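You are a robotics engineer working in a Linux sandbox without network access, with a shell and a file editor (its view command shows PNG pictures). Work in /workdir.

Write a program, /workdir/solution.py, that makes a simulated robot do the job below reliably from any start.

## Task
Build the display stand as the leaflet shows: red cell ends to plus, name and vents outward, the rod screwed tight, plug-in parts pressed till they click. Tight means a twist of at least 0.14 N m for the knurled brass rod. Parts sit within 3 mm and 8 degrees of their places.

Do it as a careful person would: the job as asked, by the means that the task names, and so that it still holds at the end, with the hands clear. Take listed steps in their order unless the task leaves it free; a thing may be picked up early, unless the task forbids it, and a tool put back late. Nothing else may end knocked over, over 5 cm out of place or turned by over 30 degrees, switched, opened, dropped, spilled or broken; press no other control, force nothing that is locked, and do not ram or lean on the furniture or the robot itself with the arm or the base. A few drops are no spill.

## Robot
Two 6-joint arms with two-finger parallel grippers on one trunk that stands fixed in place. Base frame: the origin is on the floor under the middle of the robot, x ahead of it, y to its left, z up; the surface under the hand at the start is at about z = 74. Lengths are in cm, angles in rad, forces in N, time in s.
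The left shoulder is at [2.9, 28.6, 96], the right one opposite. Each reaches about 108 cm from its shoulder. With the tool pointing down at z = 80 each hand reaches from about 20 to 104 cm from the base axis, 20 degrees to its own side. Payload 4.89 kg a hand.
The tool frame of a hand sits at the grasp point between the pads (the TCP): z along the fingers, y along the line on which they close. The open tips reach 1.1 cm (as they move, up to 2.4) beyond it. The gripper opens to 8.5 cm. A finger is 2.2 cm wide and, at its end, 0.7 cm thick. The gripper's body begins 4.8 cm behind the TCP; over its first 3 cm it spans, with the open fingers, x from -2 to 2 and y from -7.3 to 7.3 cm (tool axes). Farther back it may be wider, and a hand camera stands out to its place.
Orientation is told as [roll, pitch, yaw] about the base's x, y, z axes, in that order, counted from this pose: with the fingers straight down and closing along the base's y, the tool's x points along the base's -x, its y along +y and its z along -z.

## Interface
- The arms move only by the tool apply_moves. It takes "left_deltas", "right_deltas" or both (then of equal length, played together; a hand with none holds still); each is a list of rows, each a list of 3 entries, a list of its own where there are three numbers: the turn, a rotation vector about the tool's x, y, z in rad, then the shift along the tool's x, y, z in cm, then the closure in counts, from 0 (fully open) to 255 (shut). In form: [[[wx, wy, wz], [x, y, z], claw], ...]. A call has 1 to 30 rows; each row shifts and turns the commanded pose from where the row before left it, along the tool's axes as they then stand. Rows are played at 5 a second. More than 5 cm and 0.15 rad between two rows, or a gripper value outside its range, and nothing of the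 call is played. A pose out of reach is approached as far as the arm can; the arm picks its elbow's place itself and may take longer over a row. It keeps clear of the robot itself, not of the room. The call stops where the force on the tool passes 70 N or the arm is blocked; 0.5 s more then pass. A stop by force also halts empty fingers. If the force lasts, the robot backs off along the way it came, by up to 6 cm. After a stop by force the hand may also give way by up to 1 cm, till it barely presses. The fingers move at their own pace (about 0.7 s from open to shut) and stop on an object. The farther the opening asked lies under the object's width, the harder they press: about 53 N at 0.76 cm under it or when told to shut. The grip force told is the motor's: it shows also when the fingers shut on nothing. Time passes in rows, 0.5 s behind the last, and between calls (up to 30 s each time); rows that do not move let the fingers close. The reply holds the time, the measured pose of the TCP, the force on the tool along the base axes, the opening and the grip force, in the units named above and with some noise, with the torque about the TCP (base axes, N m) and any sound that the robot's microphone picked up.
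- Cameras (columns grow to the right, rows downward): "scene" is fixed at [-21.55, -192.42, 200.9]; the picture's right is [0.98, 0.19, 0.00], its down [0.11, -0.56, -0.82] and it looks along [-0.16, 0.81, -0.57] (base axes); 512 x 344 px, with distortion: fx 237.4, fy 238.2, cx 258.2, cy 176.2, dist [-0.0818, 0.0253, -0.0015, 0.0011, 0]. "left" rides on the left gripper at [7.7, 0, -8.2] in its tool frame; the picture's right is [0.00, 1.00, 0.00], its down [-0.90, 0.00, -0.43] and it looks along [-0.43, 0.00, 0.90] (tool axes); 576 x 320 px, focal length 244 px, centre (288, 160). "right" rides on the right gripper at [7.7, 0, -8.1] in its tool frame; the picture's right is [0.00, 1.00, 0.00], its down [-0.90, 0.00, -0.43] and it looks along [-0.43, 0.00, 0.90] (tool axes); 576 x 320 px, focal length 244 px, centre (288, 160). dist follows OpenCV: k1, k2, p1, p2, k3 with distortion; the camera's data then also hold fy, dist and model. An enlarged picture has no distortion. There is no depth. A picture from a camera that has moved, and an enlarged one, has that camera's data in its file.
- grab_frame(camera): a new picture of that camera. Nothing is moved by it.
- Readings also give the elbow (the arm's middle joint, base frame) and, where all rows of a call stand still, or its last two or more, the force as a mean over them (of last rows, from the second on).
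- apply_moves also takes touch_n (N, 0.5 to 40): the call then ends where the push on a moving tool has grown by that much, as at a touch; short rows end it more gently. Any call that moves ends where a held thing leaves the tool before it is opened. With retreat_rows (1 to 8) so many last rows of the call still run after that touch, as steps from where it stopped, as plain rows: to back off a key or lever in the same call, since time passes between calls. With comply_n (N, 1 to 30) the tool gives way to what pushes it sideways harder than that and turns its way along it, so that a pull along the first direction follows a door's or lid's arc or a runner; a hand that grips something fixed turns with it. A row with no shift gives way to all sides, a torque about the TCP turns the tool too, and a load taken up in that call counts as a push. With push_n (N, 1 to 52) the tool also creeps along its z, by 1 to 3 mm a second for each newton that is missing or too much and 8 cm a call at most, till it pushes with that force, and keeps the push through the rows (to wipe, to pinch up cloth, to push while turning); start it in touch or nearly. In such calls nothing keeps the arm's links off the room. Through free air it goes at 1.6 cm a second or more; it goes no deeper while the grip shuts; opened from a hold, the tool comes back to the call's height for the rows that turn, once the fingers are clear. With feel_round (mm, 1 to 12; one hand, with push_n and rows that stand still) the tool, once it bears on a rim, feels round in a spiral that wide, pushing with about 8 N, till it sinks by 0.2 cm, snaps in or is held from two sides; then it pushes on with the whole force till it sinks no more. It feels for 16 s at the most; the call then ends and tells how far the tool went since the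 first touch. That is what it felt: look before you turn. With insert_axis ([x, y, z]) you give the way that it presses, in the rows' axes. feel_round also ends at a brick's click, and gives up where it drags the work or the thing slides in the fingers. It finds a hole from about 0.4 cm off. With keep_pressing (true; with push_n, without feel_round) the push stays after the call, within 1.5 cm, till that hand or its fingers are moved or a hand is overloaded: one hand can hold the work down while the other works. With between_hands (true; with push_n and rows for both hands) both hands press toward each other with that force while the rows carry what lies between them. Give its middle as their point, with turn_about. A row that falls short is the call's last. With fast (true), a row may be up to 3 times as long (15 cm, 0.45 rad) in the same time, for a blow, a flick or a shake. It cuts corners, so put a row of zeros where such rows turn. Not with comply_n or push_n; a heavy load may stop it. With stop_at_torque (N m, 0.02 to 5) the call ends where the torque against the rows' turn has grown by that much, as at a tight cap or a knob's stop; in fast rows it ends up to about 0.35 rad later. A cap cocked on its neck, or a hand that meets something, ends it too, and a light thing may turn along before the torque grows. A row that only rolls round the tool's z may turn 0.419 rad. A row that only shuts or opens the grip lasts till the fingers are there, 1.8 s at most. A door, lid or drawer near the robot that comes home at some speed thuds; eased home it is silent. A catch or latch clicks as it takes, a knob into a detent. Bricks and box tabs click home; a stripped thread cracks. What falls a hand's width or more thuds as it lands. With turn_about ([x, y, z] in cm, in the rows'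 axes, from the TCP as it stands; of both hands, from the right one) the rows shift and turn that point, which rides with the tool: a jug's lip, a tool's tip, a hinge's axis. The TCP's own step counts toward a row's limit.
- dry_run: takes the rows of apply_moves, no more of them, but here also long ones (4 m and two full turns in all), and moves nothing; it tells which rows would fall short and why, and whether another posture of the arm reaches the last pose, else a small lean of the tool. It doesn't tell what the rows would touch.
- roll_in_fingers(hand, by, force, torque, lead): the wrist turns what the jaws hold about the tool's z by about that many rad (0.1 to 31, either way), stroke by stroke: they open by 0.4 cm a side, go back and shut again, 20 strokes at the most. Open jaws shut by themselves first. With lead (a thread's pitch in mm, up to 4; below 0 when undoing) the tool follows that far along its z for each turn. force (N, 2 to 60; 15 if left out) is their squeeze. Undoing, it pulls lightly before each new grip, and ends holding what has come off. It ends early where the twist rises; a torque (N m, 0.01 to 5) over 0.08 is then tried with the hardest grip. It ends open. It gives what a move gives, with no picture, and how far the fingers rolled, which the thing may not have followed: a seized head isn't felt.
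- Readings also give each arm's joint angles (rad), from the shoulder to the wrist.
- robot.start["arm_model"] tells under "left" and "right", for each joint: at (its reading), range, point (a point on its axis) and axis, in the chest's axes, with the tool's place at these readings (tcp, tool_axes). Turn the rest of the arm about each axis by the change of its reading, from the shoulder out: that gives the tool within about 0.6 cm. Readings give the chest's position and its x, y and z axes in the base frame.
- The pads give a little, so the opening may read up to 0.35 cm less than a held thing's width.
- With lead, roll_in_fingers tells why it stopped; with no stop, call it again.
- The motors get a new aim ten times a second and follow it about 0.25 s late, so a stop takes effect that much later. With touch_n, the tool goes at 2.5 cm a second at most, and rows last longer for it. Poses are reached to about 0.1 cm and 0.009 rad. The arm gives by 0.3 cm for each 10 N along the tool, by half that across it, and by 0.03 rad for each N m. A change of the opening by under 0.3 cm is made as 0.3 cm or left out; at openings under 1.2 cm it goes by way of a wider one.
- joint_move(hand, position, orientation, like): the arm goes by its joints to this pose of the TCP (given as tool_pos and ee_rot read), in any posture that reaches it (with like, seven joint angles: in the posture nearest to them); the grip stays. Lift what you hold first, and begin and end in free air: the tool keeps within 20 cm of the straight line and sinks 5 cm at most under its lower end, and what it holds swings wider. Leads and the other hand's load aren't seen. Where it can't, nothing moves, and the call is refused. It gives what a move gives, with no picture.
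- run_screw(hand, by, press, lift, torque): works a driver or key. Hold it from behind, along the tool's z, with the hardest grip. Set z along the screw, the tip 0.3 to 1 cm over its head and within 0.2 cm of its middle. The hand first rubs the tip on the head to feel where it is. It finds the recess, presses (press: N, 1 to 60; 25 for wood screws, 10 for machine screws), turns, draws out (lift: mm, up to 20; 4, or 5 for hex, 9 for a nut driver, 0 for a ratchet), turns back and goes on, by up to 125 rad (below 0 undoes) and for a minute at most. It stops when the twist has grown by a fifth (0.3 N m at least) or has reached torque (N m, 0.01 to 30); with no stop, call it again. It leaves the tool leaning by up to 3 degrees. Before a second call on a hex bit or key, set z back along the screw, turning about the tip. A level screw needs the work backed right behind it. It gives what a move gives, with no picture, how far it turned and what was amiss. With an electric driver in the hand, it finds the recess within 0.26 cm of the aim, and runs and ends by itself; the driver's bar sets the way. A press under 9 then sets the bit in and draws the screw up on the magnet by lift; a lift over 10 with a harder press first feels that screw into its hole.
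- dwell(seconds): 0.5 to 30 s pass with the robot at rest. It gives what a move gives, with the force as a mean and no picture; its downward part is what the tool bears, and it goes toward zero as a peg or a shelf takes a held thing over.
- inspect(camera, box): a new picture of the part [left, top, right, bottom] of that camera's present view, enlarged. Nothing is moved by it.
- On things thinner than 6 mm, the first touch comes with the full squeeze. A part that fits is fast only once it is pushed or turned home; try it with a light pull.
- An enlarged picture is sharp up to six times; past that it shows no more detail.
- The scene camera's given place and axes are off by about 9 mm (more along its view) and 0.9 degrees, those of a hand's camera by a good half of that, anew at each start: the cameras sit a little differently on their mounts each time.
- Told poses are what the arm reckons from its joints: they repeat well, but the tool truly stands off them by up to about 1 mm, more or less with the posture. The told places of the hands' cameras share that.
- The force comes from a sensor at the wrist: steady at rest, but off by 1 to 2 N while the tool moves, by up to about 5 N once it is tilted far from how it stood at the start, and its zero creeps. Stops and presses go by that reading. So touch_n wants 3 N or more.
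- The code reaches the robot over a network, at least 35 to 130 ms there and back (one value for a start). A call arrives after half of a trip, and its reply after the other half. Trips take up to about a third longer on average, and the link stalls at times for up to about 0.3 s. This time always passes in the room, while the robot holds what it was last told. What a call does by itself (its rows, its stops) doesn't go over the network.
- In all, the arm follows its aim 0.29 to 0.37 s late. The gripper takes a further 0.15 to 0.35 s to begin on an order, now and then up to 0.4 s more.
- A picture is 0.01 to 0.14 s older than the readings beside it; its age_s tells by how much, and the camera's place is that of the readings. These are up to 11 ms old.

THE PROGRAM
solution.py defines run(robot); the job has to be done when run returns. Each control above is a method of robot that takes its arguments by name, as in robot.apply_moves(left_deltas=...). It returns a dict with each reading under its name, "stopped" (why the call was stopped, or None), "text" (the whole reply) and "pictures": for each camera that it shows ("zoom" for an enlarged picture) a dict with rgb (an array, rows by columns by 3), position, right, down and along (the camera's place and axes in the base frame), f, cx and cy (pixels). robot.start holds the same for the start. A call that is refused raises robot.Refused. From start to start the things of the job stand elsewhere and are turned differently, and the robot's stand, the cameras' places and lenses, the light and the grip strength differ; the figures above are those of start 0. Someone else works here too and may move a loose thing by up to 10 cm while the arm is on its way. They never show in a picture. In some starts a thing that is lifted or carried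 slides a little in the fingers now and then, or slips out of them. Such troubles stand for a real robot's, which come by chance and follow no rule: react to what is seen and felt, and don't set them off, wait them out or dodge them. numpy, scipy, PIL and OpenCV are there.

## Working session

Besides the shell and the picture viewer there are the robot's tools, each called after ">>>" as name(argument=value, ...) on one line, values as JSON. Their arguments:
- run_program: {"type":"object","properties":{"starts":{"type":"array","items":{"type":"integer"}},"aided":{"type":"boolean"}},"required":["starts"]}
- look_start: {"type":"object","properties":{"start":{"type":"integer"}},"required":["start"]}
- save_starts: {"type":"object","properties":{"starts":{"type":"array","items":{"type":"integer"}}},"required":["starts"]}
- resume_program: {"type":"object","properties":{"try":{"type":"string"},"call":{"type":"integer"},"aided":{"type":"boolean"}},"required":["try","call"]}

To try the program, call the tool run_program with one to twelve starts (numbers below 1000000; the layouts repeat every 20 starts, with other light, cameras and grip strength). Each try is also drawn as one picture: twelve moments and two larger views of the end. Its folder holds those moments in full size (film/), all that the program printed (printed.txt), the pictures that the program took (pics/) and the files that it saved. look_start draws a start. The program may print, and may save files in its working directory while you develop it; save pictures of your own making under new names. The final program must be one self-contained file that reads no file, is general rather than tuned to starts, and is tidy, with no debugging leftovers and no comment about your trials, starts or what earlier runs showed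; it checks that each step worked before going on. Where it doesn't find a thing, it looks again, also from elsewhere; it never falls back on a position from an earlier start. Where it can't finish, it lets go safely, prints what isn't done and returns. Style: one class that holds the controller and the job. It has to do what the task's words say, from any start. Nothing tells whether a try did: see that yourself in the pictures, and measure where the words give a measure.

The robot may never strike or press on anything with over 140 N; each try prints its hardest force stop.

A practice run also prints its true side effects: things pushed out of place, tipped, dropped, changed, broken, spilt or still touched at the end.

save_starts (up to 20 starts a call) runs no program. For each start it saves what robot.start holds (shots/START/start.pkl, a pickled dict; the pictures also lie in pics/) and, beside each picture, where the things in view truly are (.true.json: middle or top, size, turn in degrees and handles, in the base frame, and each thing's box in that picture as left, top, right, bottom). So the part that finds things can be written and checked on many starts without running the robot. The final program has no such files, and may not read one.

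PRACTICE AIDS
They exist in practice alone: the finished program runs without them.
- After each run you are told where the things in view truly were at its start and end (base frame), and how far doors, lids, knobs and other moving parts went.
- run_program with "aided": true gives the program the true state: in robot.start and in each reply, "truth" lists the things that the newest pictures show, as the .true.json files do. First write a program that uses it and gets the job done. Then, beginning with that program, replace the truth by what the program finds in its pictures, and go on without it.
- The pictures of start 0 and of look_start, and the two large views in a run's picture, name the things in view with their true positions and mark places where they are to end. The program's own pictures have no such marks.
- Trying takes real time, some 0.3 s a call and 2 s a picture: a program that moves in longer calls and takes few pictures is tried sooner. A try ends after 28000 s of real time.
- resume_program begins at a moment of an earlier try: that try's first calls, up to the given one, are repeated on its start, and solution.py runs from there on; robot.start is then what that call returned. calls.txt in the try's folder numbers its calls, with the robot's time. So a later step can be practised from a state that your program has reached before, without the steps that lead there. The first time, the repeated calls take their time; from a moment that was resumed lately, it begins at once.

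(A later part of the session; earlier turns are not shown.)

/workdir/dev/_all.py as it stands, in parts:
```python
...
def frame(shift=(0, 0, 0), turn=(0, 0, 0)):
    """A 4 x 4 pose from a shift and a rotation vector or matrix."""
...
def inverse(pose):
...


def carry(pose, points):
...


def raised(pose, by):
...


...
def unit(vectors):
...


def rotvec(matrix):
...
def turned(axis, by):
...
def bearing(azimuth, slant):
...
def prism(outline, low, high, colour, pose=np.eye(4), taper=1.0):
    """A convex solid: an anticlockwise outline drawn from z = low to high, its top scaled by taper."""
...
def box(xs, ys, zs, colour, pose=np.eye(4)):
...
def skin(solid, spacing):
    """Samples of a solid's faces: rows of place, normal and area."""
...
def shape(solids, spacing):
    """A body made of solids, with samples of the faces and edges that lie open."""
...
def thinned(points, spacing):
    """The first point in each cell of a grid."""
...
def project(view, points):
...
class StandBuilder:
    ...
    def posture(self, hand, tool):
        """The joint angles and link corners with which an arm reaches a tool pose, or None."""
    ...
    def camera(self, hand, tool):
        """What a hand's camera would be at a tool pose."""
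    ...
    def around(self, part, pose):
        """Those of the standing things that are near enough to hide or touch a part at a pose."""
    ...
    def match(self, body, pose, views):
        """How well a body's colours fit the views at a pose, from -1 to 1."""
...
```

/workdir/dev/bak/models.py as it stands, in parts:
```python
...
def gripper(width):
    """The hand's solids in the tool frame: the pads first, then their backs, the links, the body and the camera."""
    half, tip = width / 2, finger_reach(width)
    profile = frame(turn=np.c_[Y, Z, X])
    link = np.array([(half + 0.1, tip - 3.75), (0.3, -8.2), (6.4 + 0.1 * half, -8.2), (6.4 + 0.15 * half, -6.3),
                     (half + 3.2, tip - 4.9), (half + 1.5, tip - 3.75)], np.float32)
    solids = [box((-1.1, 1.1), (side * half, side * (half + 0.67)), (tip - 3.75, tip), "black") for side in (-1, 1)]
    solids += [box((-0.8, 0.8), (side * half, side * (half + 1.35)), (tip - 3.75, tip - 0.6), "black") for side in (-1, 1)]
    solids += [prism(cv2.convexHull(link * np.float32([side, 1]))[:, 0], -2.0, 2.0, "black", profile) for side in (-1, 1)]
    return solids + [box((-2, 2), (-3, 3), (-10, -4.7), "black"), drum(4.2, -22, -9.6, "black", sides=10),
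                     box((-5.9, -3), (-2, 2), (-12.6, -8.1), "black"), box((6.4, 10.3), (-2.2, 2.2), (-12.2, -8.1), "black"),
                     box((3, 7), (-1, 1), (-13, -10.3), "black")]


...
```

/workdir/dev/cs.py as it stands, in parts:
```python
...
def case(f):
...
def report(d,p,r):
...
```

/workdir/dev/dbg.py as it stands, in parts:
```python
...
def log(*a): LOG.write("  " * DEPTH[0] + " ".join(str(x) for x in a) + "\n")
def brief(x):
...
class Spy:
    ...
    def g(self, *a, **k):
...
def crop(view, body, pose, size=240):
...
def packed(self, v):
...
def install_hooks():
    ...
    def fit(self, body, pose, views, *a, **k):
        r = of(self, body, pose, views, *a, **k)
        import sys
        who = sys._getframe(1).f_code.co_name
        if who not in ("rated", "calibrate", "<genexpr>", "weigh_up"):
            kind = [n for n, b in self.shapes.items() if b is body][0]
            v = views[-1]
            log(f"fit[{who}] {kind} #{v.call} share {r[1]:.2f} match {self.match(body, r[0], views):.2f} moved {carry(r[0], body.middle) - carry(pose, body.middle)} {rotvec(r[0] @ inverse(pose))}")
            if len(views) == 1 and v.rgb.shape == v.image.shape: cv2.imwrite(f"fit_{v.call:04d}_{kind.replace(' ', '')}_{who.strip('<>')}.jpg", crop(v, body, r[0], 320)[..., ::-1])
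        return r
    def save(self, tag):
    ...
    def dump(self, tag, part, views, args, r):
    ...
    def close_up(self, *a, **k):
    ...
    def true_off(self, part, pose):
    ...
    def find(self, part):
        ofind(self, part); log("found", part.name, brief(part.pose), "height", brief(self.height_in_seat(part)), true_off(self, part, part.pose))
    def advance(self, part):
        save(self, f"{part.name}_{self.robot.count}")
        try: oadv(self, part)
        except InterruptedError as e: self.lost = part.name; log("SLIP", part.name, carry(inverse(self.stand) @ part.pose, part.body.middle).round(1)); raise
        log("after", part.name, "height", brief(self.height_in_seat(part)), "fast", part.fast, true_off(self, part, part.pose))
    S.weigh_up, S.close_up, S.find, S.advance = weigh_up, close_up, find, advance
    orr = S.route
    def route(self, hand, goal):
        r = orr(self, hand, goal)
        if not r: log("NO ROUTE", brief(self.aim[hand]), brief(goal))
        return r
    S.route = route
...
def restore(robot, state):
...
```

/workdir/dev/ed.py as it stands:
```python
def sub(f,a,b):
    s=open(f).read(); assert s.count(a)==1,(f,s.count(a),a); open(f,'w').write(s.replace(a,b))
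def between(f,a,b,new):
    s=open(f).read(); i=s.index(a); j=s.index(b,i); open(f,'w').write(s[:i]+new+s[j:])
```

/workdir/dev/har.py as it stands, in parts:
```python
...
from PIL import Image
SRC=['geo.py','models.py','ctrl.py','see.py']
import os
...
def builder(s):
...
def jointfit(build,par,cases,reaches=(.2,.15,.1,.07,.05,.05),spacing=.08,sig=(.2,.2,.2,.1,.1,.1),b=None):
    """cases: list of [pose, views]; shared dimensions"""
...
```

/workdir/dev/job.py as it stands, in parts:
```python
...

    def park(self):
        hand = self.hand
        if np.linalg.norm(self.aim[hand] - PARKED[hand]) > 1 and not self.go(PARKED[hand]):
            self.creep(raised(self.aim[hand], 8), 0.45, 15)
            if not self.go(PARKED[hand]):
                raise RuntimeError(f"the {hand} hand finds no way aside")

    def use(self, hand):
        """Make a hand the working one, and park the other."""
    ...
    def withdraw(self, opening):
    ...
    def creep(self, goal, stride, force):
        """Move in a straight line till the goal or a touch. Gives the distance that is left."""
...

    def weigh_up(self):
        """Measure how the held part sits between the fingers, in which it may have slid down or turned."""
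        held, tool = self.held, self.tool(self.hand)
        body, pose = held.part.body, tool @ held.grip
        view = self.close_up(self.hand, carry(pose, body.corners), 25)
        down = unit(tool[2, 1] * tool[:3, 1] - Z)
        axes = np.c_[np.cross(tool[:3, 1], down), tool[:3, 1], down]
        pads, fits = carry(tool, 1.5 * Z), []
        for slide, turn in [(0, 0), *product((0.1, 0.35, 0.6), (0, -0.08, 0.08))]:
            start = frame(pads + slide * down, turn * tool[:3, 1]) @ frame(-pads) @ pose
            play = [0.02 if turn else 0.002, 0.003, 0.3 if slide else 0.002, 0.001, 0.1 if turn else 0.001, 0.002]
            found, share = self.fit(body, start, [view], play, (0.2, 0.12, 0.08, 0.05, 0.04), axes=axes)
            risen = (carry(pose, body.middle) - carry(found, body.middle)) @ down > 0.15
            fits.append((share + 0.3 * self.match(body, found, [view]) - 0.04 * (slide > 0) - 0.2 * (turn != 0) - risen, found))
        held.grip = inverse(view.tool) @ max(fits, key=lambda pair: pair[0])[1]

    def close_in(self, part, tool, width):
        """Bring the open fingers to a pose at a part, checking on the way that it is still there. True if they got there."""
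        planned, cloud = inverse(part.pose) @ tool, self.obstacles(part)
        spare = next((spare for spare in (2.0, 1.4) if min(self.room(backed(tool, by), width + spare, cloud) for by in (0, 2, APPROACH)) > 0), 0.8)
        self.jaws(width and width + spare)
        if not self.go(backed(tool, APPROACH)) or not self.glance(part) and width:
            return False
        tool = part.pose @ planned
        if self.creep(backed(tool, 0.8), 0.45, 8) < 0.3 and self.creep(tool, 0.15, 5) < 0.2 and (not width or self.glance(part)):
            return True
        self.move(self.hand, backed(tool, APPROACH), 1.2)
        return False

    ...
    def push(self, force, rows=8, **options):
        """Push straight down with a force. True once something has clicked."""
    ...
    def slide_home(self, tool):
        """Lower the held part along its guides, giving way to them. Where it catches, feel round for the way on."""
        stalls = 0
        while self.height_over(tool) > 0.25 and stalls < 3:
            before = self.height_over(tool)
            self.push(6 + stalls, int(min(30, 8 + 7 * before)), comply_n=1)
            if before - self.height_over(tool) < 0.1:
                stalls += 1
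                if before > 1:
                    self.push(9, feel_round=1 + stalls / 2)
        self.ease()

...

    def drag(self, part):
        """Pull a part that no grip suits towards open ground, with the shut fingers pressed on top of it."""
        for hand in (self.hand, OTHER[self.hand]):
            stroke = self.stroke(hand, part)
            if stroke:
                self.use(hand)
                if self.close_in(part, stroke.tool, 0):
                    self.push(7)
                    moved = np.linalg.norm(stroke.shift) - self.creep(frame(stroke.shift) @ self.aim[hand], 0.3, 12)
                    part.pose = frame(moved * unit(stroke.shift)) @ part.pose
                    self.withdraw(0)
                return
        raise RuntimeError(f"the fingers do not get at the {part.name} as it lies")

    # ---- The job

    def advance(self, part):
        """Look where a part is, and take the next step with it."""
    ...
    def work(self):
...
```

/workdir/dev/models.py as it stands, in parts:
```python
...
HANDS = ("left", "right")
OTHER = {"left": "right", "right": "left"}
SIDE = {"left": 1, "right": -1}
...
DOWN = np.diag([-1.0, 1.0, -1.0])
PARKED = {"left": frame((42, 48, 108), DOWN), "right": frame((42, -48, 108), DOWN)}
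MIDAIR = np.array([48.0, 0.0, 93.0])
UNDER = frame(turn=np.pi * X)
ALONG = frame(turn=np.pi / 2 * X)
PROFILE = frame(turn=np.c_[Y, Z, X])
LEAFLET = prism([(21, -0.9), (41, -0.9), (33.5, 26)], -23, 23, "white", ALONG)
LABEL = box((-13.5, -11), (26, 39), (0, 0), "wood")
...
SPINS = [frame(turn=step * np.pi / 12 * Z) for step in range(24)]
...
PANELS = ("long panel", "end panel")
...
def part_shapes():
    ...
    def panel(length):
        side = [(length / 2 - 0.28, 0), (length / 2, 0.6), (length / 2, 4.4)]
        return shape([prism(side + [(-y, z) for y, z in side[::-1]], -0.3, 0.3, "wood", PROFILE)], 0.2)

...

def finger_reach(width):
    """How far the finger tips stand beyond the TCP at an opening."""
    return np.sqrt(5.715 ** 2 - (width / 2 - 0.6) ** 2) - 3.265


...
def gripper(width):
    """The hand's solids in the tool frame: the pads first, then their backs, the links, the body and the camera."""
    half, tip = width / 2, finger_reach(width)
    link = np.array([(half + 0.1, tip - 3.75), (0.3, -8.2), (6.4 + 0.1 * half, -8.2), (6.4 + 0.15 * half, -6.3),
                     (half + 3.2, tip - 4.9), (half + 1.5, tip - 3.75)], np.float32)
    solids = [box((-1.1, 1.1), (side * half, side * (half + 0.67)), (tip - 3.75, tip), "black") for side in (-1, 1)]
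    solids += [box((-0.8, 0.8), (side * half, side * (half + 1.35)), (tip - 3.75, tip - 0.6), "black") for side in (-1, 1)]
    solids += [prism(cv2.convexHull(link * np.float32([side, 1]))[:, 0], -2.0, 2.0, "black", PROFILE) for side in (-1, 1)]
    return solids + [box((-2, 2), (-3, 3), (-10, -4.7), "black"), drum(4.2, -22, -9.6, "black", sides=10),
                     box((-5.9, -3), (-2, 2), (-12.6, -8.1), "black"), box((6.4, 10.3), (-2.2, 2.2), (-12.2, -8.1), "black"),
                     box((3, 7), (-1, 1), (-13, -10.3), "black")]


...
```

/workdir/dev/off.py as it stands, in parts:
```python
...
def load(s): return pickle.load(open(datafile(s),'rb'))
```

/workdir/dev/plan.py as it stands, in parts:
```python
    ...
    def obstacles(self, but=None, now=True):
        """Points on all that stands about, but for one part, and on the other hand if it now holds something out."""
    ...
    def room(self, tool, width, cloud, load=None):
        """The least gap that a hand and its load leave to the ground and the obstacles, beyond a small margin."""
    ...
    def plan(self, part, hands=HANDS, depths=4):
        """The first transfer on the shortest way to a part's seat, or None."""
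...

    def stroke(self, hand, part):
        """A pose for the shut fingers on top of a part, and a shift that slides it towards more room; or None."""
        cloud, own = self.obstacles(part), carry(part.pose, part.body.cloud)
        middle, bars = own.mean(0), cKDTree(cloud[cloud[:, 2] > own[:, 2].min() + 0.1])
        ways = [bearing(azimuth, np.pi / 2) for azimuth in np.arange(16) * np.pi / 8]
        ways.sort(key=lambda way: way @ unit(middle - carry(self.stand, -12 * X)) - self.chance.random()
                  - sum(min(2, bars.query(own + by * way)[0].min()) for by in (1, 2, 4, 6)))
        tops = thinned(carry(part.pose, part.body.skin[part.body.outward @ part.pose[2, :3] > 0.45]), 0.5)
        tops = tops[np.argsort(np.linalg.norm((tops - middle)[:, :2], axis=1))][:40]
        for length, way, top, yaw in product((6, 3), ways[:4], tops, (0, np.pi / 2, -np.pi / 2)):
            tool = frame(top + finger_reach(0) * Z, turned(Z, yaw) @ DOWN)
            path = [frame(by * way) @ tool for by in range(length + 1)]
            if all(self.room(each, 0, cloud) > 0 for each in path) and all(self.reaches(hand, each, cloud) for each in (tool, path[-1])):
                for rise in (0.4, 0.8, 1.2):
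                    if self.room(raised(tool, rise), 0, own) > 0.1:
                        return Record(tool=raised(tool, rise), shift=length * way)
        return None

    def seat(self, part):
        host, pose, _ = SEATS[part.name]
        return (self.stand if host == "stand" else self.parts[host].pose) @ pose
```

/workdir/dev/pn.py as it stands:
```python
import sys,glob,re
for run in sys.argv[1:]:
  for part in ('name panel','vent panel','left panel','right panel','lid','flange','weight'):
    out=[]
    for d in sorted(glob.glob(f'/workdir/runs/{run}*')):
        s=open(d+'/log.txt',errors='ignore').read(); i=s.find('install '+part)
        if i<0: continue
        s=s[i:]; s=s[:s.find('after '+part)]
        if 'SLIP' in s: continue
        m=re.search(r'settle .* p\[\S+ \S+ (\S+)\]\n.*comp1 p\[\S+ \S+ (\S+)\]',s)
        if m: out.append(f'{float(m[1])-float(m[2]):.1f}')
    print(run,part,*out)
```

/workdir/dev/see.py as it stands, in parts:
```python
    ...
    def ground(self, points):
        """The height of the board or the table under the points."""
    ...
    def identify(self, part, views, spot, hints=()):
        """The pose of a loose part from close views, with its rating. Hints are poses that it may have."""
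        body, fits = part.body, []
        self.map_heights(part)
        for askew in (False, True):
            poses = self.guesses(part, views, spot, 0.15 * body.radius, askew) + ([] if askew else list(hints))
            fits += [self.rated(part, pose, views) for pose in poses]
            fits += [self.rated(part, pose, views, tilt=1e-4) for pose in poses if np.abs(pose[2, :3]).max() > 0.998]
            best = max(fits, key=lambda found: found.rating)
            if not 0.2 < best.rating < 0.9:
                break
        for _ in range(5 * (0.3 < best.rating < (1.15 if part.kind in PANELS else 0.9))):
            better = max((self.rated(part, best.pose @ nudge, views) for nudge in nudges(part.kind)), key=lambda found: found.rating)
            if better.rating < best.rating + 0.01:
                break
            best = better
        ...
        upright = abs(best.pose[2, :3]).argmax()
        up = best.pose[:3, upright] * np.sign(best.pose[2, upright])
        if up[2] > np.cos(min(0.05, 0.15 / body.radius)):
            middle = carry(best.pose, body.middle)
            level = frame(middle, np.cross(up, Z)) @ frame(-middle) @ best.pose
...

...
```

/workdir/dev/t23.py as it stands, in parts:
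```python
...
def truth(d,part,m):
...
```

```bash
cd /workdir/dev; cat > e7.py <<'E'
from ed import *
sub('models.py','''PARKED = {"left": frame((42, 48, 108), DOWN), "right": frame((42, -48, 108), DOWN)}
''','''# A parked hand turns its camera on the other hand's work.
PARKED = {hand: frame((45, 48 * side, 108), turned(Z, -0.95 * side) @ turned(Y, -0.8) @ DOWN) for hand, side in SIDE.items()}
''')
between('job.py','    def weigh_up(self):','    def close_in(self','''    def turn_seen(self):
        """How far a large held part has turned between the fingers, as the parked hand sees it from the side; or None."""
        held, other = self.held, OTHER[self.hand]
        if held.part.body.radius < 4 or not self.is_parked(other):
            return None
        body, tool = held.part.body, self.boards[other] @ inverse(self.board) @ self.tool(self.hand)
        view = self.close_up(other, carry(tool @ held.grip, body.corners), 5)
        screens = [(gripper(round(held.width, 1)), tool), *self.around(held.part, tool @ held.grip)]
        play, reaches = [0.2, 0.2, 0.4, 0.002, 0.05, 0.002], (0.5, 0.3, 0.2, 0.12, 0.1)
        fits = [self.fit(body, raised(tool @ swivel(turn) @ held.grip, -slide), [view], play, reaches, screens, axes=tool[:3, :3])
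                for slide, turn in product((0, 0.5), (0, -0.06, 0.06, -0.13, 0.13))]
        turns = [(rotvec(inverse(tool) @ pose @ inverse(held.grip))[1], share) for pose, share in fits]
        turn, share = max(turns, key=lambda pair: pair[1] - 0.5 * abs(pair[0]))
        return turn * (abs(turn) > 0.015) if share > 0.5 else None

    def weigh_up(self):
        """Measure how the held part sits between the fingers, in which it may have slid down or turned."""
        held, tool, seen = self.held, self.tool(self.hand), self.turn_seen()
        body, pose = held.part.body, tool @ swivel(seen or 0) @ held.grip
        view = self.close_up(self.hand, carry(pose, body.corners), 25)
        down = unit(tool[2, 1] * tool[:3, 1] - Z)
        axes, fits = np.c_[np.cross(tool[:3, 1], down), tool[:3, 1], down], []
        aside, askew = (0.05, 0.02) if body.radius > 4 else (0.003, 0.002)
        for slide, turn in [(0, 0), *product((0.1, 0.35, 0.6), (0, -0.08, 0.08) if seen is None else (0,))]:
            start = frame(slide * down) @ tool @ swivel(turn) @ inverse(tool) @ pose
            play = [0.02 if turn else 0.002, aside, 0.3 if slide else 0.002, 0.001, 0.1 if turn else 0.001, askew]
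            found, share = self.fit(body, start, [view], play, (0.2, 0.12, 0.08, 0.05, 0.04), axes=axes)
            risen = (carry(pose, body.middle) - carry(found, body.middle)) @ down > 0.15
            fits.append((share + 0.3 * self.match(body, found, [view]) - 0.04 * (slide > 0) - 0.2 * (turn != 0) - risen, found))
        held.grip = inverse(view.tool) @ max(fits, key=lambda pair: pair[0])[1]

''')
sub('job.py','''    def park(self):
        hand = self.hand
        if np.linalg.norm(self.aim[hand] - PARKED[hand]) > 1 and not''','''    def is_parked(self, hand):
        return np.linalg.norm(self.aim[hand] - PARKED[hand]) < 0.6

    def park(self):
        hand = self.hand
        if not self.is_parked(hand) and not''')
sub('models.py','def finger_reach(width):','''def swivel(turn):
    """A turn of a held part about the line through the pads, in the tool frame."""
    return frame(1.5 * Z, turn * Y) @ frame(-1.5 * Z)


def finger_reach(width):''')
sub('job.py','                if before > 1:\n','                if before > 1 and self.held.part.kind not in PANELS:\n')
sub('job.py','Where it catches, feel round for the way on.','Where it catches on the stud, feel round for the way on.')
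between('plan.py','    def stroke(self, hand, part):','    def seat(self','''    def stroke(self, hand, part):
        """A pose for the shut fingers behind a part or on top of it, and a shift that slides it towards more room; or None."""
        cloud, own = self.obstacles(part), carry(part.pose, part.body.cloud)
        middle, foot = own.mean(0), own[:, 2].min()
        bars = cKDTree(cloud[cloud[:, 2] > foot + 0.1])

        def merit(way):
            gaps = [min(2, bars.query(own + by * way)[0].min()) for by in (0, 1, 2, 4, 6)]
            barred = min(gaps) < min(0.4, gaps[0] - 0.15)
            return sum(gaps) - 10 * barred - way @ unit(middle - carry(self.stand, -12 * X)) + self.chance.random()

        heading = np.arctan2(*part.pose[1::-1, np.ptp(part.body.corners, axis=0).argmax()])
        ways = sorted((bearing(heading + step * np.pi / 8, np.pi / 2) for step in range(16)), key=merit, reverse=True)
        tops = thinned(carry(part.pose, part.body.skin[part.body.outward @ part.pose[2, :3] > 0.45]), 0.5)
        tops = tops[np.argsort(np.linalg.norm((tops - middle)[:, :2], axis=1))][:20]
        shoves = [(way, np.r_[middle[:2], foot + 0.2], -way) for way in ways if merit(way) > -1]
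        drags = list(product(ways[:4], tops, [Z]))
        for length, (way, spot, back), turn in product((7, 3), drags + shoves if len(part.misses) % 3 == 2 else shoves + drags, SPINS[6::6] + SPINS[:1]):
            inside = frame(spot + finger_reach(0) * Z, np.c_[way, np.cross(way, Z), -Z]) @ turn
            tools = (frame(by * back) @ inside for by in np.arange(0.4, 2 * part.body.radius, 0.4))
            tool = next((tool for tool in tools if self.room(tool, 0, own) > 0.05), inside)
            path = [frame(by * way) @ tool for by in range(length + 1)]
            if tool is not inside and all(self.room(each, 0, cloud) > 0 and self.reaches(hand, each, cloud) for each in path):
                return Record(tool=tool, shift=length * way, on_top=back is Z)
        return None

''')
between('job.py','    def drag(self, part):','    # ---- The job','''    def drag(self, part):
        """Slide a part that no grip suits towards open ground with the shut fingers."""
        for hand in (self.hand, OTHER[self.hand]):
            stroke = self.stroke(hand, part)
            if stroke:
                self.use(hand)
                part.misses.append(stroke.tool)
                if self.close_in(part, stroke.tool, 0):
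                    if stroke.on_top:
                        self.push(7)
                    moved = np.linalg.norm(stroke.shift) - self.creep(frame(stroke.shift) @ self.aim[hand], 0.3, 4 + 8 * stroke.on_top)
                    part.pose = frame(moved * unit(stroke.shift)) @ part.pose
                    self.withdraw(0)
                return
        raise RuntimeError(f"the fingers do not get at the {part.name} as it lies")

''')
sub('dbg.py','"<genexpr>", "weigh_up")','"<genexpr>", "weigh_up", "way_round", "turn_seen")')
sub('dbg.py','''    orr = S.route
''','''    ots = S.turn_seen
    def turn_seen(self):
        got = []
        self.fit = lambda *a, **k: got.append(of(self, *a, **k)) or got[-1]
        try: r = ots(self)
        finally: del self.fit
        if got:
            v = self.robot.last; p = self.held.part; tool = self.tool(self.hand); pose, share = max(got, key=lambda g: g[1])
            log(f"side {p.kind} #{v.call} {share:.2f} {brief(r)} raw {rotvec(inverse(tool) @ pose @ inverse(self.held.grip))[1]:.3f} off {(carry(pose, p.body.middle) - carry(tool @ self.held.grip, p.body.middle)).round(2)}", true_off(self, p, pose))
            cv2.imwrite(f"fit_{v.call:04d}_{p.kind.replace(' ', '')}_side.jpg", crop(v, p.body, pose, 320)[..., ::-1])
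            save(self, "tmp"); pickle.dump(dict(state=pickle.load(open("ck_tmp.pkl", "rb")), part=p.name, grip=self.held.grip, width=self.held.width, view=packed(self, v), truth=self.robot.__dict__.get("truth")), open(f"side_{v.call:04d}.pkl", "wb"))
        return r
    S.turn_seen = turn_seen
    orr = S.route
''')
E
python3 e7.py; cat > t27.py <<'E'
from cs import *
for h in HANDS:
  for s in (0,5,11):
    b=builder(s); print(h,b.posture(h,PARKED[h]).joints,b.posture(h,PARKED[h]).corners.round(0).tolist(),b.reaches(h,PARKED[h],np.zeros((1,3)))) if s==0 else print(b.reaches(h,PARKED[h],np.zeros((1,3))))
  print(project(b.camera(h,PARKED[h]),np.array([(x,y,87.) for x in (52,82) for y in (-20,14)]+[(77,28,81),(48,0,93)])).round(0).tolist())
for f in ('021_start106/ck_name_panel_454','021_start106/ck_name_panel_360'):
    b=restore(pickle.load(open(f'/workdir/runs/{f}.pkl','rb'))); p=b.parts['name panel']
    d=pickle.load(open('/workdir/runs/021_start106/case_%s_id_longpanel.pkl'%('0460' if '454' in f else '0351'),'rb')); p.pose=d['result'].pose
    for k in range(3):
        t=time.time(); s=b.stroke('left',p); print(s and (s.tool[:3,3],s.tool[:3,1],s.shift,s.on_top),time.time()-t); p.misses.append(s.tool)
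    if not s.on_top or 1:
        p.misses=[]; s=b.stroke('left',p); p.pose=frame(s.shift*.9)@p.pose; t=time.time(); st=b.plan(p); print(st and (st.hand,st.purpose),time.time()-t)
E
export OMP_NUM_THREADS=1 OPENBLAS_NUM_THREADS=1; python3 t27.py
```

```text
left [-0.999 -0.369  0.     2.125  1.393  0.841 -2.09 ] [[-2.0, 29.0, 136.0], [19.0, 61.0, 128.0], [30.0, 54.0, 128.0], [35.0, 62.0, 125.0]] True
True
True
[[176.0, 169.0], [216.0, 128.0], [263.0, 182.0], [328.0, 158.0], [356.0, 109.0], [173.0, 171.0]]
right [-0.999 -0.368  0.     2.125  1.394  0.841 -2.088] [[-2.0, -29.0, 136.0], [19.0, -61.0, 128.0], [30.0, -54.0, 128.0], [35.0, -62.0, 125.0]] True
True
True
[[349.0, 115.0], [396.0, 163.0], [232.0, 151.0], [306.0, 179.0], [335.0, 169.0], [404.0, 170.0]]
(array([63.975,  1.786, 78.268]), array([ 0.361, -0.933, -0.   ]), array([-2.528,  6.528,  0.   ]), True) 0.40854978561401367
(array([63.975,  1.786, 78.268]), array([ 0.361, -0.933, -0.   ]), array([-2.528,  6.528,  0.   ]), True) 0.3931558132171631
(array([63.975,  1.786, 78.268]), array([ 0.361, -0.933, -0.   ]), array([-2.528,  6.528,  0.   ]), True) 0.12572574615478516
None 0.6920082569122314
(array([63.337,  1.341, 78.281]), array([ 1.   , -0.023, -0.   ]), array([-6.998,  0.162,  0.   ]), True) 1.112654685974121
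(array([63.337,  1.341, 78.281]), array([ 0.915, -0.404, -0.   ]), array([-6.403,  2.828,  0.   ]), True) 1.122739553451538
(array([63.337,  1.341, 78.281]), array([ 0.932,  0.361, -0.   ]), array([-6.527, -2.528,  0.   ]), True) 0.3416869640350342
('left', 'offer') 1.6342086791992188
```

```bash
cd /workdir/dev; cat > t28.py <<'E'
from cs import *
for kind,L in (('longpanel',9.1),('endpanel',4.35)):
    cases=[]
    for f in sorted(glob.glob(f'/workdir/runs/020*/case_*_id_{kind}.pkl')):
        d,b,p,vs=case(f); r=d['result']; e,_=report(d,p,r); t=truth(d,d['part'],carry(r.pose,p.body.middle))
        if e<.35 and r.rating>.9 and 50<t['tilt']<100: cases.append([r.pose,vs])
    def build(q): return [box((-q.t,q.t),(-q.L,q.L),(q.h,q.H),'wood'),prism([(-q.b,-q.L+q.c),(q.b,-q.L+q.c),(q.b,q.L-q.c),(-q.b,q.L-q.c)],0,q.h,'wood',taper=np.array([q.t/q.b,q.L/(q.L-q.c)]))]
    print(len(cases)); jointfit(build,dict(t=.3,L=L,h=.6,H=4.4,b=.18,c=.28),cases,b=b)
E
export OMP_NUM_THREADS=1 OPENBLAS_NUM_THREADS=1; python3 t28.py
```

```text
7
res 0.16 t=0.320(3), L=9.115(3), h=0.585(22), H=4.373(2), b=0.015(7), c=0.314(16)
4
res 0.18 t=0.308(2), L=4.355(2), h=0.575(20), H=4.374(4), b=0.182(9), c=0.299(13)
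```

```bash
cd /workdir/dev; cat > e8.py <<'E'
from ed import *
between('models.py','        side = [(length / 2 - 0.28','    boss = ','''        half, less = length / 2, length / 2 - 0.3
        foot = prism([(-0.17, -less), (0.17, -less), (0.17, less), (-0.17, less)], 0, 0.6, "wood", taper=(0.3 / 0.17, half / less))
        return shape([box((-0.3, 0.3), (-half, half), (0.6, 4.4), "wood"), foot], 0.2)

''')
sub('models.py','PROFILE = frame(turn=np.c_[Y, Z, X])\n','')
sub('models.py','"black", PROFILE)','"black", profile)')
sub('models.py','''    half, tip = width / 2, finger_reach(width)
''','''    half, tip = width / 2, finger_reach(width)
    profile = frame(turn=np.c_[Y, Z, X])
''')
between('see.py','        if up[2] > np.cos(min(0.05','            middle = carry(best.pose','''        if up[2] > np.cos(0.06) and np.abs((body.corners - body.middle) @ best.pose[:3, :3].T @ (up - Z)).max() < 0.15:
''')
sub('plan.py','middle, foot = own.mean(0), own[:, 2].min()','middle, foot = own.mean(0), np.maximum(own[:, 2], self.ground(own)).min()')
E
python3 e8.py; sed -i 's/^for h in HANDS:/for h in []:/; s/p.pose=d\[.result.\].pose/p.pose=b.identify(p,[unpack(v) for v in d["views"]],*d["args"]).pose; print(tilt(p.pose))/' t27.py; export OMP_NUM_THREADS=1 OPENBLAS_NUM_THREADS=1; python3 t27.py;  python3 ci.py 020 long | cut -c1-150
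```

```text
90.00188255613033
(array([63.736, 11.672, 77.594]), array([ 0.022,  1.   , -0.   ]), array([-0.156, -6.998,  0.   ]), False) 0.6322875022888184
(array([63.289, -8.323, 77.594]), array([-0.022, -1.   , -0.   ]), array([0.156, 6.998, 0.   ]), False) 0.6226191520690918
(array([63.448,  2.077, 78.394]), array([ 0.932,  0.362, -0.   ]), array([-6.525, -2.534,  0.   ]), True) 0.23952722549438477
('left', 'offer') 1.4702932834625244
90.00004071247591
(array([63.861, 11.603, 77.551]), array([ 0.023,  1.   , -0.   ]), array([-0.161, -6.998,  0.   ]), False) 0.6392490863800049
(array([63.861, 11.603, 77.551]), array([ 0.023,  1.   , -0.   ]), array([-0.161, -6.998,  0.   ]), False) 0.644883394241333
(array([63.695,  1.203, 78.351]), array([ 1.   , -0.023, -0.   ]), array([-6.998,  0.161,  0.   ]), True) 0.2553842067718506
('left', 'offer') 1.318230152130127
47:0388_longpanel 1.10 err[ 0.05 -0.02  0.02] tilt 64/119 at[5.7 1.7 3.3] margins 4.95 2.27 (was 0.11)
47:0433_longpanel 0.96 err[ 0.03 -0.06 -0.02] tilt 14/166 at[4.7 0.1 5.3] margins 1.39 13.86 (was 0.35)
47:0465_longpanel 0.99 err[ 0.01 -0.04  0.07] tilt 14/166 at[ 4.7 -0.2  5.3] margins 1.27 13.00 (was 0.38)
47:0498_longpanel 0.96 err[0.01 0.02 0.08] tilt 14/166 at[ 4.7 -0.1  5.3] margins 1.33 12.21 (was 0.29)
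47:0529_longpanel 0.96 err[ 0.04 -0.07 -0.04] tilt 15/165 at[4.8 1.  5.4] margins 1.43 12.69 (was 0.08)
47:0561_longpanel 0.98 err[ 0.08  0.04 -0.02] tilt 15/165 at[ 5.1 -1.   5.5] margins 1.30 11.77 (was 0.07)
47:0593_longpanel 0.91 err[ 0.03 -0.06  0.11] tilt 14/166 at[4.8 0.4 5.3] margins 1.45 10.66 (was 0.06)
47:0628_longpanel 1.08 err[ 0.04 -0.1   0.14] tilt 0/180 at[ 3.8 -0.9  3.1] margins 0.52 21.73 (was 0.14)
48:0351_longpanel 0.81 err[ 0.42  0.62 -1.5 ] tilt 3/15 at[4.8 0.1 7. ] margins 0.89 13.64 (was 0.39)
49:0320_longpanel 0.82 err[ 0.17  0.   -0.99] tilt 0/6 at[-5.  -0.   6.5] margins 0.02 9.30 (was 0.97)
53 bad before 17 now 10 time 8.1
```

```bash
cd /workdir/dev; cat > e9.py <<'E'
from ed import *
between('models.py','        half, less = length / 2, length','    boss = ','''        side = [(length / 2 - 0.3, 0), (length / 2, 0.6), (length / 2, 4.4)]
        return shape([prism(side + [(-y, z) for y, z in side[::-1]], -0.3, 0.3, "wood", PROFILE)], 0.2)

''')
sub('models.py','''    profile = frame(turn=np.c_[Y, Z, X])
''','')
sub('models.py','"black", profile)','"black", PROFILE)')
sub('models.py','LEAFLET = ','PROFILE = frame(turn=np.c_[Y, Z, X])\nLEAFLET = ')
E
python3 e9.py; export OMP_NUM_THREADS=1 OPENBLAS_NUM_THREADS=1; python3 t27.py | cut -c1-140 | grep -v True; python3 mk.py stop=none; cp geo.py models.py ctrl.py see.py plan.py job.py dbg.py bak7/
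```

```text
89.99946563170737
(array([63.731, 11.678, 77.525]), array([ 0.023,  1.   , -0.   ]), array([-0.159, -6.998,  0.   ]), False) 0.6830081939697266
(array([63.731, 11.678, 77.525]), array([ 0.023,  1.   , -0.   ]), array([-0.159, -6.998,  0.   ]), False) 0.6725895404815674
('left', 'offer') 1.410182237625122
89.99962434966724
(array([63.843, 11.605, 77.547]), array([ 0.023,  1.   , -0.   ]), array([-0.161, -6.998,  0.   ]), False) 0.6765811443328857
(array([63.843, 11.605, 77.547]), array([ 0.023,  1.   , -0.   ]), array([-0.161, -6.998,  0.   ]), False) 0.6739661693572998
('left', 'offer') 1.300443172454834
```

>>> run_program(starts=[100,105,106,107], aided=true)

```text
start 100: the program ran to its end; ended at 1053 s after 506 calls; force stops 0; side effects: none; picture: runs/022_start100/film.png
truly, at the start (base frame, cm): ballast weight middle [60.6, -4.8, 75.7], turned -97.0 degrees; name panel middle [77.0, 22.5, 77.1], turned -90.0 degrees; vent panel middle [82.0, 22.5, 77.1], turned -90.0 degrees; end panel middle [87.0, 28.0, 77.1], turned -90.0 degrees; end panel middle [87.0, 16.5, 77.1], turned -90.0 degrees; stand lid middle [83.1, -34.2, 75.8], turned -110.0 degrees; brass flange middle [70.0, -20.0, 75.4], turned -90.0 degrees; green cell middle [62.2, 11.8, 75.6], turned 53.0 degrees; green cell middle [66.9, 21.0, 75.6], turned -90.0 degrees; dimmer board middle [56.2, 22.3, 75.5], turned -68.0 degrees; orange relay middle [89.9, 34.7, 75.7], turned -15.0 degrees; knurled brass rod middle [68.8, -38.8, 75.8], turned 4.0 degrees; padded rod head middle [71.2, -31.8, 75.8], turned -154.0 degrees; dimmer knob middle [63.1, -23.5, 75.7], turned 113.0 degrees; stand floor middle [72.0, -3.0, 79.4], turned -90.0 degrees
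truly, at the end (base frame, cm): ballast weight middle [72.1, -3.0, 76.7], turned -157.0 degrees; name panel middle [67.3, -3.0, 78.1], turned -90.0 degrees; vent panel middle [76.9, -3.0, 78.1], turned -90.0 degrees; end panel middle [72.0, 6.6, 78.1], turned -180.0 degrees; end panel middle [72.1, -12.6, 78.1], turned 180.0 degrees; stand lid middle [72.1, -3.0, 81.2], turned -90.0 degrees; brass flange middle [72.1, -3.0, 82.6], turned -85.0 degrees; green cell middle [74.0, 2.5, 77.0], turned -90.0 degrees; green cell middle [70.2, 2.5, 77.0], turned -90.0 degrees; dimmer board middle [72.1, -9.0, 79.0], turned -89.0 degrees; orange relay middle [72.1, -10.5, 77.5], turned -90.0 degrees; knurled brass rod middle [72.1, -3.0, 88.1], turned 104.0 degrees; padded rod head middle [72.1, -3.0, 93.1], turned -172.0 degrees; dimmer knob middle [72.1, -7.7, 81.8], turned 39.0 degrees
The stand is built.
real 2718s

start 105: the program ran to its end; ended at 1554 s after 706 calls; force stops 0; side effects: none; picture: runs/022_start105/film.png
truly, at the start (base frame, cm): ballast weight middle [54.4, 16.8, 75.7], turned 31.0 degrees; name panel middle [67.0, 27.5, 77.1], turned -90.0 degrees; vent panel middle [72.0, 27.5, 77.1], turned -90.0 degrees; end panel middle [77.0, 33.0, 77.1], turned -90.0 degrees; end panel middle [77.0, 21.5, 77.1], turned -90.0 degrees; stand lid middle [73.1, -31.0, 75.8], turned 77.0 degrees; brass flange middle [60.0, -15.0, 75.4], turned -90.0 degrees; green cell middle [56.9, 26.0, 75.6], turned -90.0 degrees; dimmer board middle [51.6, 34.2, 76.0], turned -176.0 degrees; orange relay middle [71.7, 40.5, 75.7], turned 142.0 degrees; knurled brass rod middle [56.9, -36.0, 75.8], turned 156.0 degrees; padded rod head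 middle [62.7, -33.7, 75.8], turned 94.0 degrees; dimmer knob middle [51.6, -27.9, 75.7], turned 92.0 degrees; stand floor middle [62.0, 2.0, 79.4], turned -90.0 degrees; blue project board middle [64.5, 2.0, 74.9], turned -90.0 degrees; blue t-shirt middle [79.8, 57.3, 78.4], its own corners (two of the hem, then the upper outer ends) [[79.0, 66.7, 74.3], [81.6, 56.3, 74.2], [66.9, 65.4, 75.2], [85.7, 64.2, 74.1]], the middle of its top edge [76.6, 46.3, 74.5], 12% lying open
truly, at the end (base frame, cm): ballast weight middle [62.0, 1.9, 76.7], turned 95.0 degrees; name panel middle [57.3, 2.0, 78.1], turned -90.0 degrees; vent panel middle [66.9, 1.9, 78.1], turned -90.0 degrees; end panel middle [62.1, 11.6, 78.1], turned 180.0 degrees; end panel middle [62.1, -7.6, 78.1], turned 180.0 degrees; stand lid middle [62.0, 1.9, 81.2], turned -90.0 degrees; brass flange middle [62.1, 1.9, 82.6], turned -93.0 degrees; green cell middle [64.0, 7.5, 77.0], turned -90.0 degrees; dimmer board middle [62.0, -4.0, 79.0], turned -90.0 degrees; orange relay middle [62.0, -5.5, 77.5], turned 89.0 degrees; knurled brass rod middle [62.1, 2.0, 88.1], turned -136.0 degrees; padded rod head middle [62.1, 2.0, 93.1], turned -159.0 degrees; dimmer knob middle [62.0, -2.7, 81.8], turned 4.0 degrees
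Trouble: the relay slipped out of the fingers.
Trouble: the knob slipped out of the fingers.
Trouble: the head slipped out of the fingers.
The stand is built.
real 4648s

start 106: the program ran to its end; ended at 1057 s after 523 calls; force stops 0; side effects: none; picture: runs/022_start106/film.png
truly, at the start (base frame, cm): ballast weight middle [60.8, -6.9, 75.7], turned -70.0 degrees; name panel middle [77.0, 27.5, 77.1], turned -90.0 degrees; vent panel middle [82.0, 27.5, 77.1], turned -90.0 degrees; end panel middle [87.0, 33.0, 77.1], turned -90.0 degrees; end panel middle [87.0, 21.5, 77.1], turned -90.0 degrees; stand lid middle [81.5, -24.5, 75.8], turned -90.0 degrees; brass flange middle [70.0, -15.0, 75.4], turned -90.0 degrees; green cell middle [69.3, 17.4, 75.6], turned 6.0 degrees; green cell middle [47.7, 21.1, 74.7], turned 17.0 degrees; dimmer board middle [61.1, 35.6, 76.0], turned -166.0 degrees; orange relay middle [75.9, 40.7, 75.7], turned 77.0 degrees; knurled brass rod middle [72.5, -33.8, 75.8], turned -111.0 degrees; padded rod head middle [71.6, -23.0, 75.8], turned -115.0 degrees; stand floor middle [72.0, 2.0, 79.4], turned -90.0 degrees; blue project board middle [74.5, 2.0, 74.9], turned -90.0 degrees
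truly, at the end (base frame, cm): ballast weight middle [72.1, 2.0, 76.7], turned -124.0 degrees; name panel middle [67.3, 1.9, 78.1], turned -90.0 degrees; vent panel middle [76.9, 1.9, 78.1], turned -90.0 degrees; end panel middle [72.1, 11.6, 78.1], turned 180.0 degrees; end panel middle [72.1, -7.6, 78.1], turned 0.0 degrees; stand lid middle [72.1, 1.9, 81.2], turned -90.0 degrees; brass flange middle [72.1, 1.9, 82.6], turned -40.0 degrees; green cell middle [74.0, 7.5, 77.0], turned -90.0 degrees; green cell middle [70.2, 7.5, 77.0], turned -90.0 degrees; dimmer board middle [72.1, -4.0, 79.0], turned -90.0 degrees; orange relay middle [72.1, -5.5, 77.5], turned 90.0 degrees; knurled brass rod middle [72.1, 2.0, 88.1], turned -142.0 degrees; padded rod head middle [72.1, 2.0, 93.1], turned -115.0 degrees; dimmer knob middle [72.1, -2.7, 81.8], turned 117.0 degrees
Trouble: the relay slipped out of the fingers.
The stand is built.
real 2684s

start 107: the program ran to its end; ended at 1629 s after 763 calls; force stops 0; side effects: none; picture: runs/022_start107/film.png
truly, at the start (base frame, cm): name panel middle [62.0, 32.5, 77.1], turned -90.0 degrees; vent panel middle [67.0, 32.5, 77.1], turned -90.0 degrees; end panel middle [72.0, 38.0, 77.1], turned -90.0 degrees; end panel middle [72.0, 26.5, 77.1], turned -90.0 degrees; stand lid middle [66.5, -19.5, 75.8], turned -90.0 degrees; brass flange middle [55.0, -10.0, 75.4], turned -90.0 degrees; green cell middle [46.2, 10.9, 75.6], turned -147.0 degrees; green cell middle [51.9, 31.0, 75.6], turned -90.0 degrees; orange relay middle [63.0, 48.9, 74.7], turned -174.0 degrees; knurled brass rod middle [56.9, -16.1, 75.8], turned 12.0 degrees; padded rod head middle [55.6, -27.3, 75.8],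 turned 171.0 degrees; dimmer knob middle [46.3, -6.9, 75.7], turned 107.0 degrees; stand floor middle [57.0, 7.0, 79.4], turned -90.0 degrees; blue project board middle [59.5, 7.0, 74.9], turned -90.0 degrees; blue t-shirt middle [74.8, 62.3, 78.4], its own corners (two of the hem, then the upper outer ends) [[74.0, 71.7, 74.3], [76.6, 61.3, 74.2], [61.9, 70.4, 75.2], [80.7, 69.2, 74.1]], the middle of its top edge [71.6, 51.3, 74.5], 12% lying open; stand leaflet middle [88.0, 7.0, 87.3], turned -90.0 degrees
truly, at the end (base frame, cm): name panel middle [52.3, 7.0, 78.1], turned -90.0 degrees; vent panel middle [61.8, 6.9, 78.1], turned -90.0 degrees; end panel middle [57.1, 16.6, 78.1], turned 0.0 degrees; end panel middle [57.0, -2.6, 78.1], turned 0.0 degrees; stand lid middle [57.1, 7.0, 81.2], turned -90.0 degrees; brass flange middle [57.1, 6.9, 82.6], turned -147.0 degrees; green cell middle [58.9, 12.5, 77.0], turned -90.0 degrees; orange relay middle [57.0, -0.5, 77.5], turned -91.0 degrees; knurled brass rod middle [57.0, 7.0, 88.1], turned 36.0 degrees; padded rod head middle [57.0, 7.0, 93.2], turned 167.0 degrees; dimmer knob middle [57.0, 2.3, 81.8], turned 33.0 degrees; blue t-shirt middle [74.8, 62.3, 78.4], its own corners (two of the hem, then the upper outer ends) [[74.0, 71.7, 74.3], [76.6, 61.3, 74.2], [61.9, 70.4, 75.2], [80.7, 69.2, 74.1]], the middle of its top edge [71.6, 51.3, 74.5], 12% lying open
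Trouble: the dimmer slipped out of the fingers.
Trouble: the left panel slipped out of the fingers.
The stand is built.
real 3681s
```

```bash
cd /workdir/dev; ls; wc -l geo.py models.py ctrl.py see.py plan.py job.py dbg.py mk.py; ./sm.sh 022 | head -120
```

```text
_all.py
a.out
b.out
bak
bak5
bak6
bak7
cal.pkl
cam0.pkl
ci.py
cloth.pkl
collect.py
cs.py
ctrl.py
cv.py
cw.py
cx.py
cy.py
cz.py
dbg.py
e1.py
e2.py
e3.py
e4.py
e5.py
e6.py
e7.py
e8.py
e9.py
ed.py
exp1.py
exp2.py
faces.py
geo.py
har.py
job.py
lg.sh
mk.py
models.py
mont.py
off.py
plan.py
pn.py
poses.pkl
see.py
sh.py
sl.py
sm.sh
st1.py
t1.py
t10.py
t11.py
t12.py
t13.py
t14.py
t15.py
t16.py
t17.py
t18.py
t19.py
t2.py
t20.py
t21.py
t22.py
t23.py
t24.py
t25.py
t26.py
t27.py
t28.py
t3.py
t4.py
t5.py
t6.py
t7.out
t7.py
t8.py
t9.py
tones.pkl
vw.py
z.sh
   296 geo.py
   228 models.py
   202 ctrl.py
   294 see.py
   203 plan.py
   566 job.py
   206 dbg.py
    11 mk.py
  2006 total
== 022_start100: .weight; dn; .dimmer?; dn; .dimmer?; .dimmer; .flange^0.764; .flange; dn; .rod?; .rod; 
== 022_start105: .weight; dn; .dimmer?; .dimmer; SLIP relay [8.4 32.7 12.8]; dn; .relay?; .relay; dn; .rod?; .rod; fasten rod; .rod; fasten rod; .rod; SLIP knob [-7.8 -23.3 6.5]; .knob?; .knob; SLIP head [-.1 -6.9 19.]; dn; .head?; dn; .head?; .head; 
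== 022_start106: .weight; dn; .dimmer?; .dimmer; SLIP relay [3.9 38.7 4.8]; .relay; dn; .rod?; .rod; 
== 022_start107: .weight; dn; SLIP dimmer [-17.2 17.3 4.7]; dn; .dimmer?; .dimmer?; .dimmer; dn; .relay?; dn; .relay?; .relay; SLIP leftP [.4 10.1 11.]; .leftP?; .leftP; dn; .rod?; let_go; dn; .rod?; .rod; 
```

```bash
cd /workdir/dev; export OMP_NUM_THREADS=1 OPENBLAS_NUM_THREADS=1; python3 pn.py 022; cat sm.sh; cat z.sh; cat mk.py
```

```text
022 name panel 4.9 4.8 4.1 5.0
022 vent panel 4.9 5.0 3.9 5.0
022 left panel 5.0 4.9 3.1
022 right panel 5.1 5.0 3.0 5.0
022 lid 4.2 4.3 3.3 4.3
022 flange 2.0 2.5 2.2 2.5
022 weight 2.1 2.1 3.2 5.8
#!/bin/bash
# sm.sh RUN: events per try
for d in /workdir/runs/$1*; do echo "== $(basename $d): $(grep -a -e '^ *after' -e SLIP -e INJECTED -e FAILED -e '^ *drag' -e '^ *hand_over' -e '^ *let_go' -e '^ *fasten' -e '^ *find_stand' -e '^ *set_down' -e Traceback $d/log.txt | sed 's/^ *//; s/ @[0-9]*//; s/ true.*//; s/ fast.*//; s/^after /./; s/ height -\?0.[01][0-9]*//; s/ height None/?/; s/^set_down.*/dn/; s/ panel/P/; s/ cell/C/; s/ height /^/' | awk '{if($0 ~ /^\.[a-zA-Z]*$/ && prev ~ /^\.[a-zA-Z]*$/) {prev=$0; next}; prev=$0; printf "%s; ", $0}')"; done
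#!/bin/bash
# z.sh RUN FROM TO [lines] [width]
echo "=== $1"; sed -n "/$2/,/$3/p" /workdir/runs/$1/log.txt | grep -v -e "fit.identify" -e way_round -e "^ *marks" -e "study" -e creep -e "^ *-> [-01]" -e "^ *grip" -e "^ *insert" | sed 's/^ *//; s/ height None//; s/fast False//; s/ apply / /; s/share //; s/match //; s/moved //; s/long panel/LP/; s/end panel/EP/; s/ panel/P/; s/fit.glance./gl/; s/fit.refit./rf/; s/plan .* -> step/plan/; s/ \[[-. 0-9]*\]$//; s/settle \(x.\) .* p\[/settle \1 p[/' | cut -c1-${5:-130} | head -${4:-20}
# build solution.py:  mk.py final | mk.py [stop=PART] [from=RUN:PART] [extra=file]
import sys,base64,pickle,glob
src=''.join(open('/workdir/dev/'+f).read() for f in ['geo.py','models.py','ctrl.py','see.py','plan.py','job.py'])
if sys.argv[1:]!=['final']:
    a=dict(x.split('=') for x in sys.argv[1:]); state=None
    if 'from' in a:
        run,part=a['from'].split(':'); d=glob.glob(f'/workdir/runs/{run}*')[0]; raw=open(f'{d}/ck_{part}.pkl','rb').read()
        state=base64.b64encode(raw).decode(); print('try',d.split('/')[-1],'call',pickle.loads(raw)['count'])
    src+=open('/workdir/dev/dbg.py').read()+f"\nSTOP={a.get('stop','').replace('_',' ')!r}\nSTATE={state!r}\nFAULT={ {k.split(':')[0].replace('_',' '):float(k.split(':')[1]) for k in a.get('fault','').split(',') if k}!r}\nSEED={a.get('seed',0)}\n"
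    if 'extra' in a: src+=open('/workdir/dev/'+a['extra']).read()
compile(src,'s','exec'); open('/workdir/solution.py','w').write(src)
```

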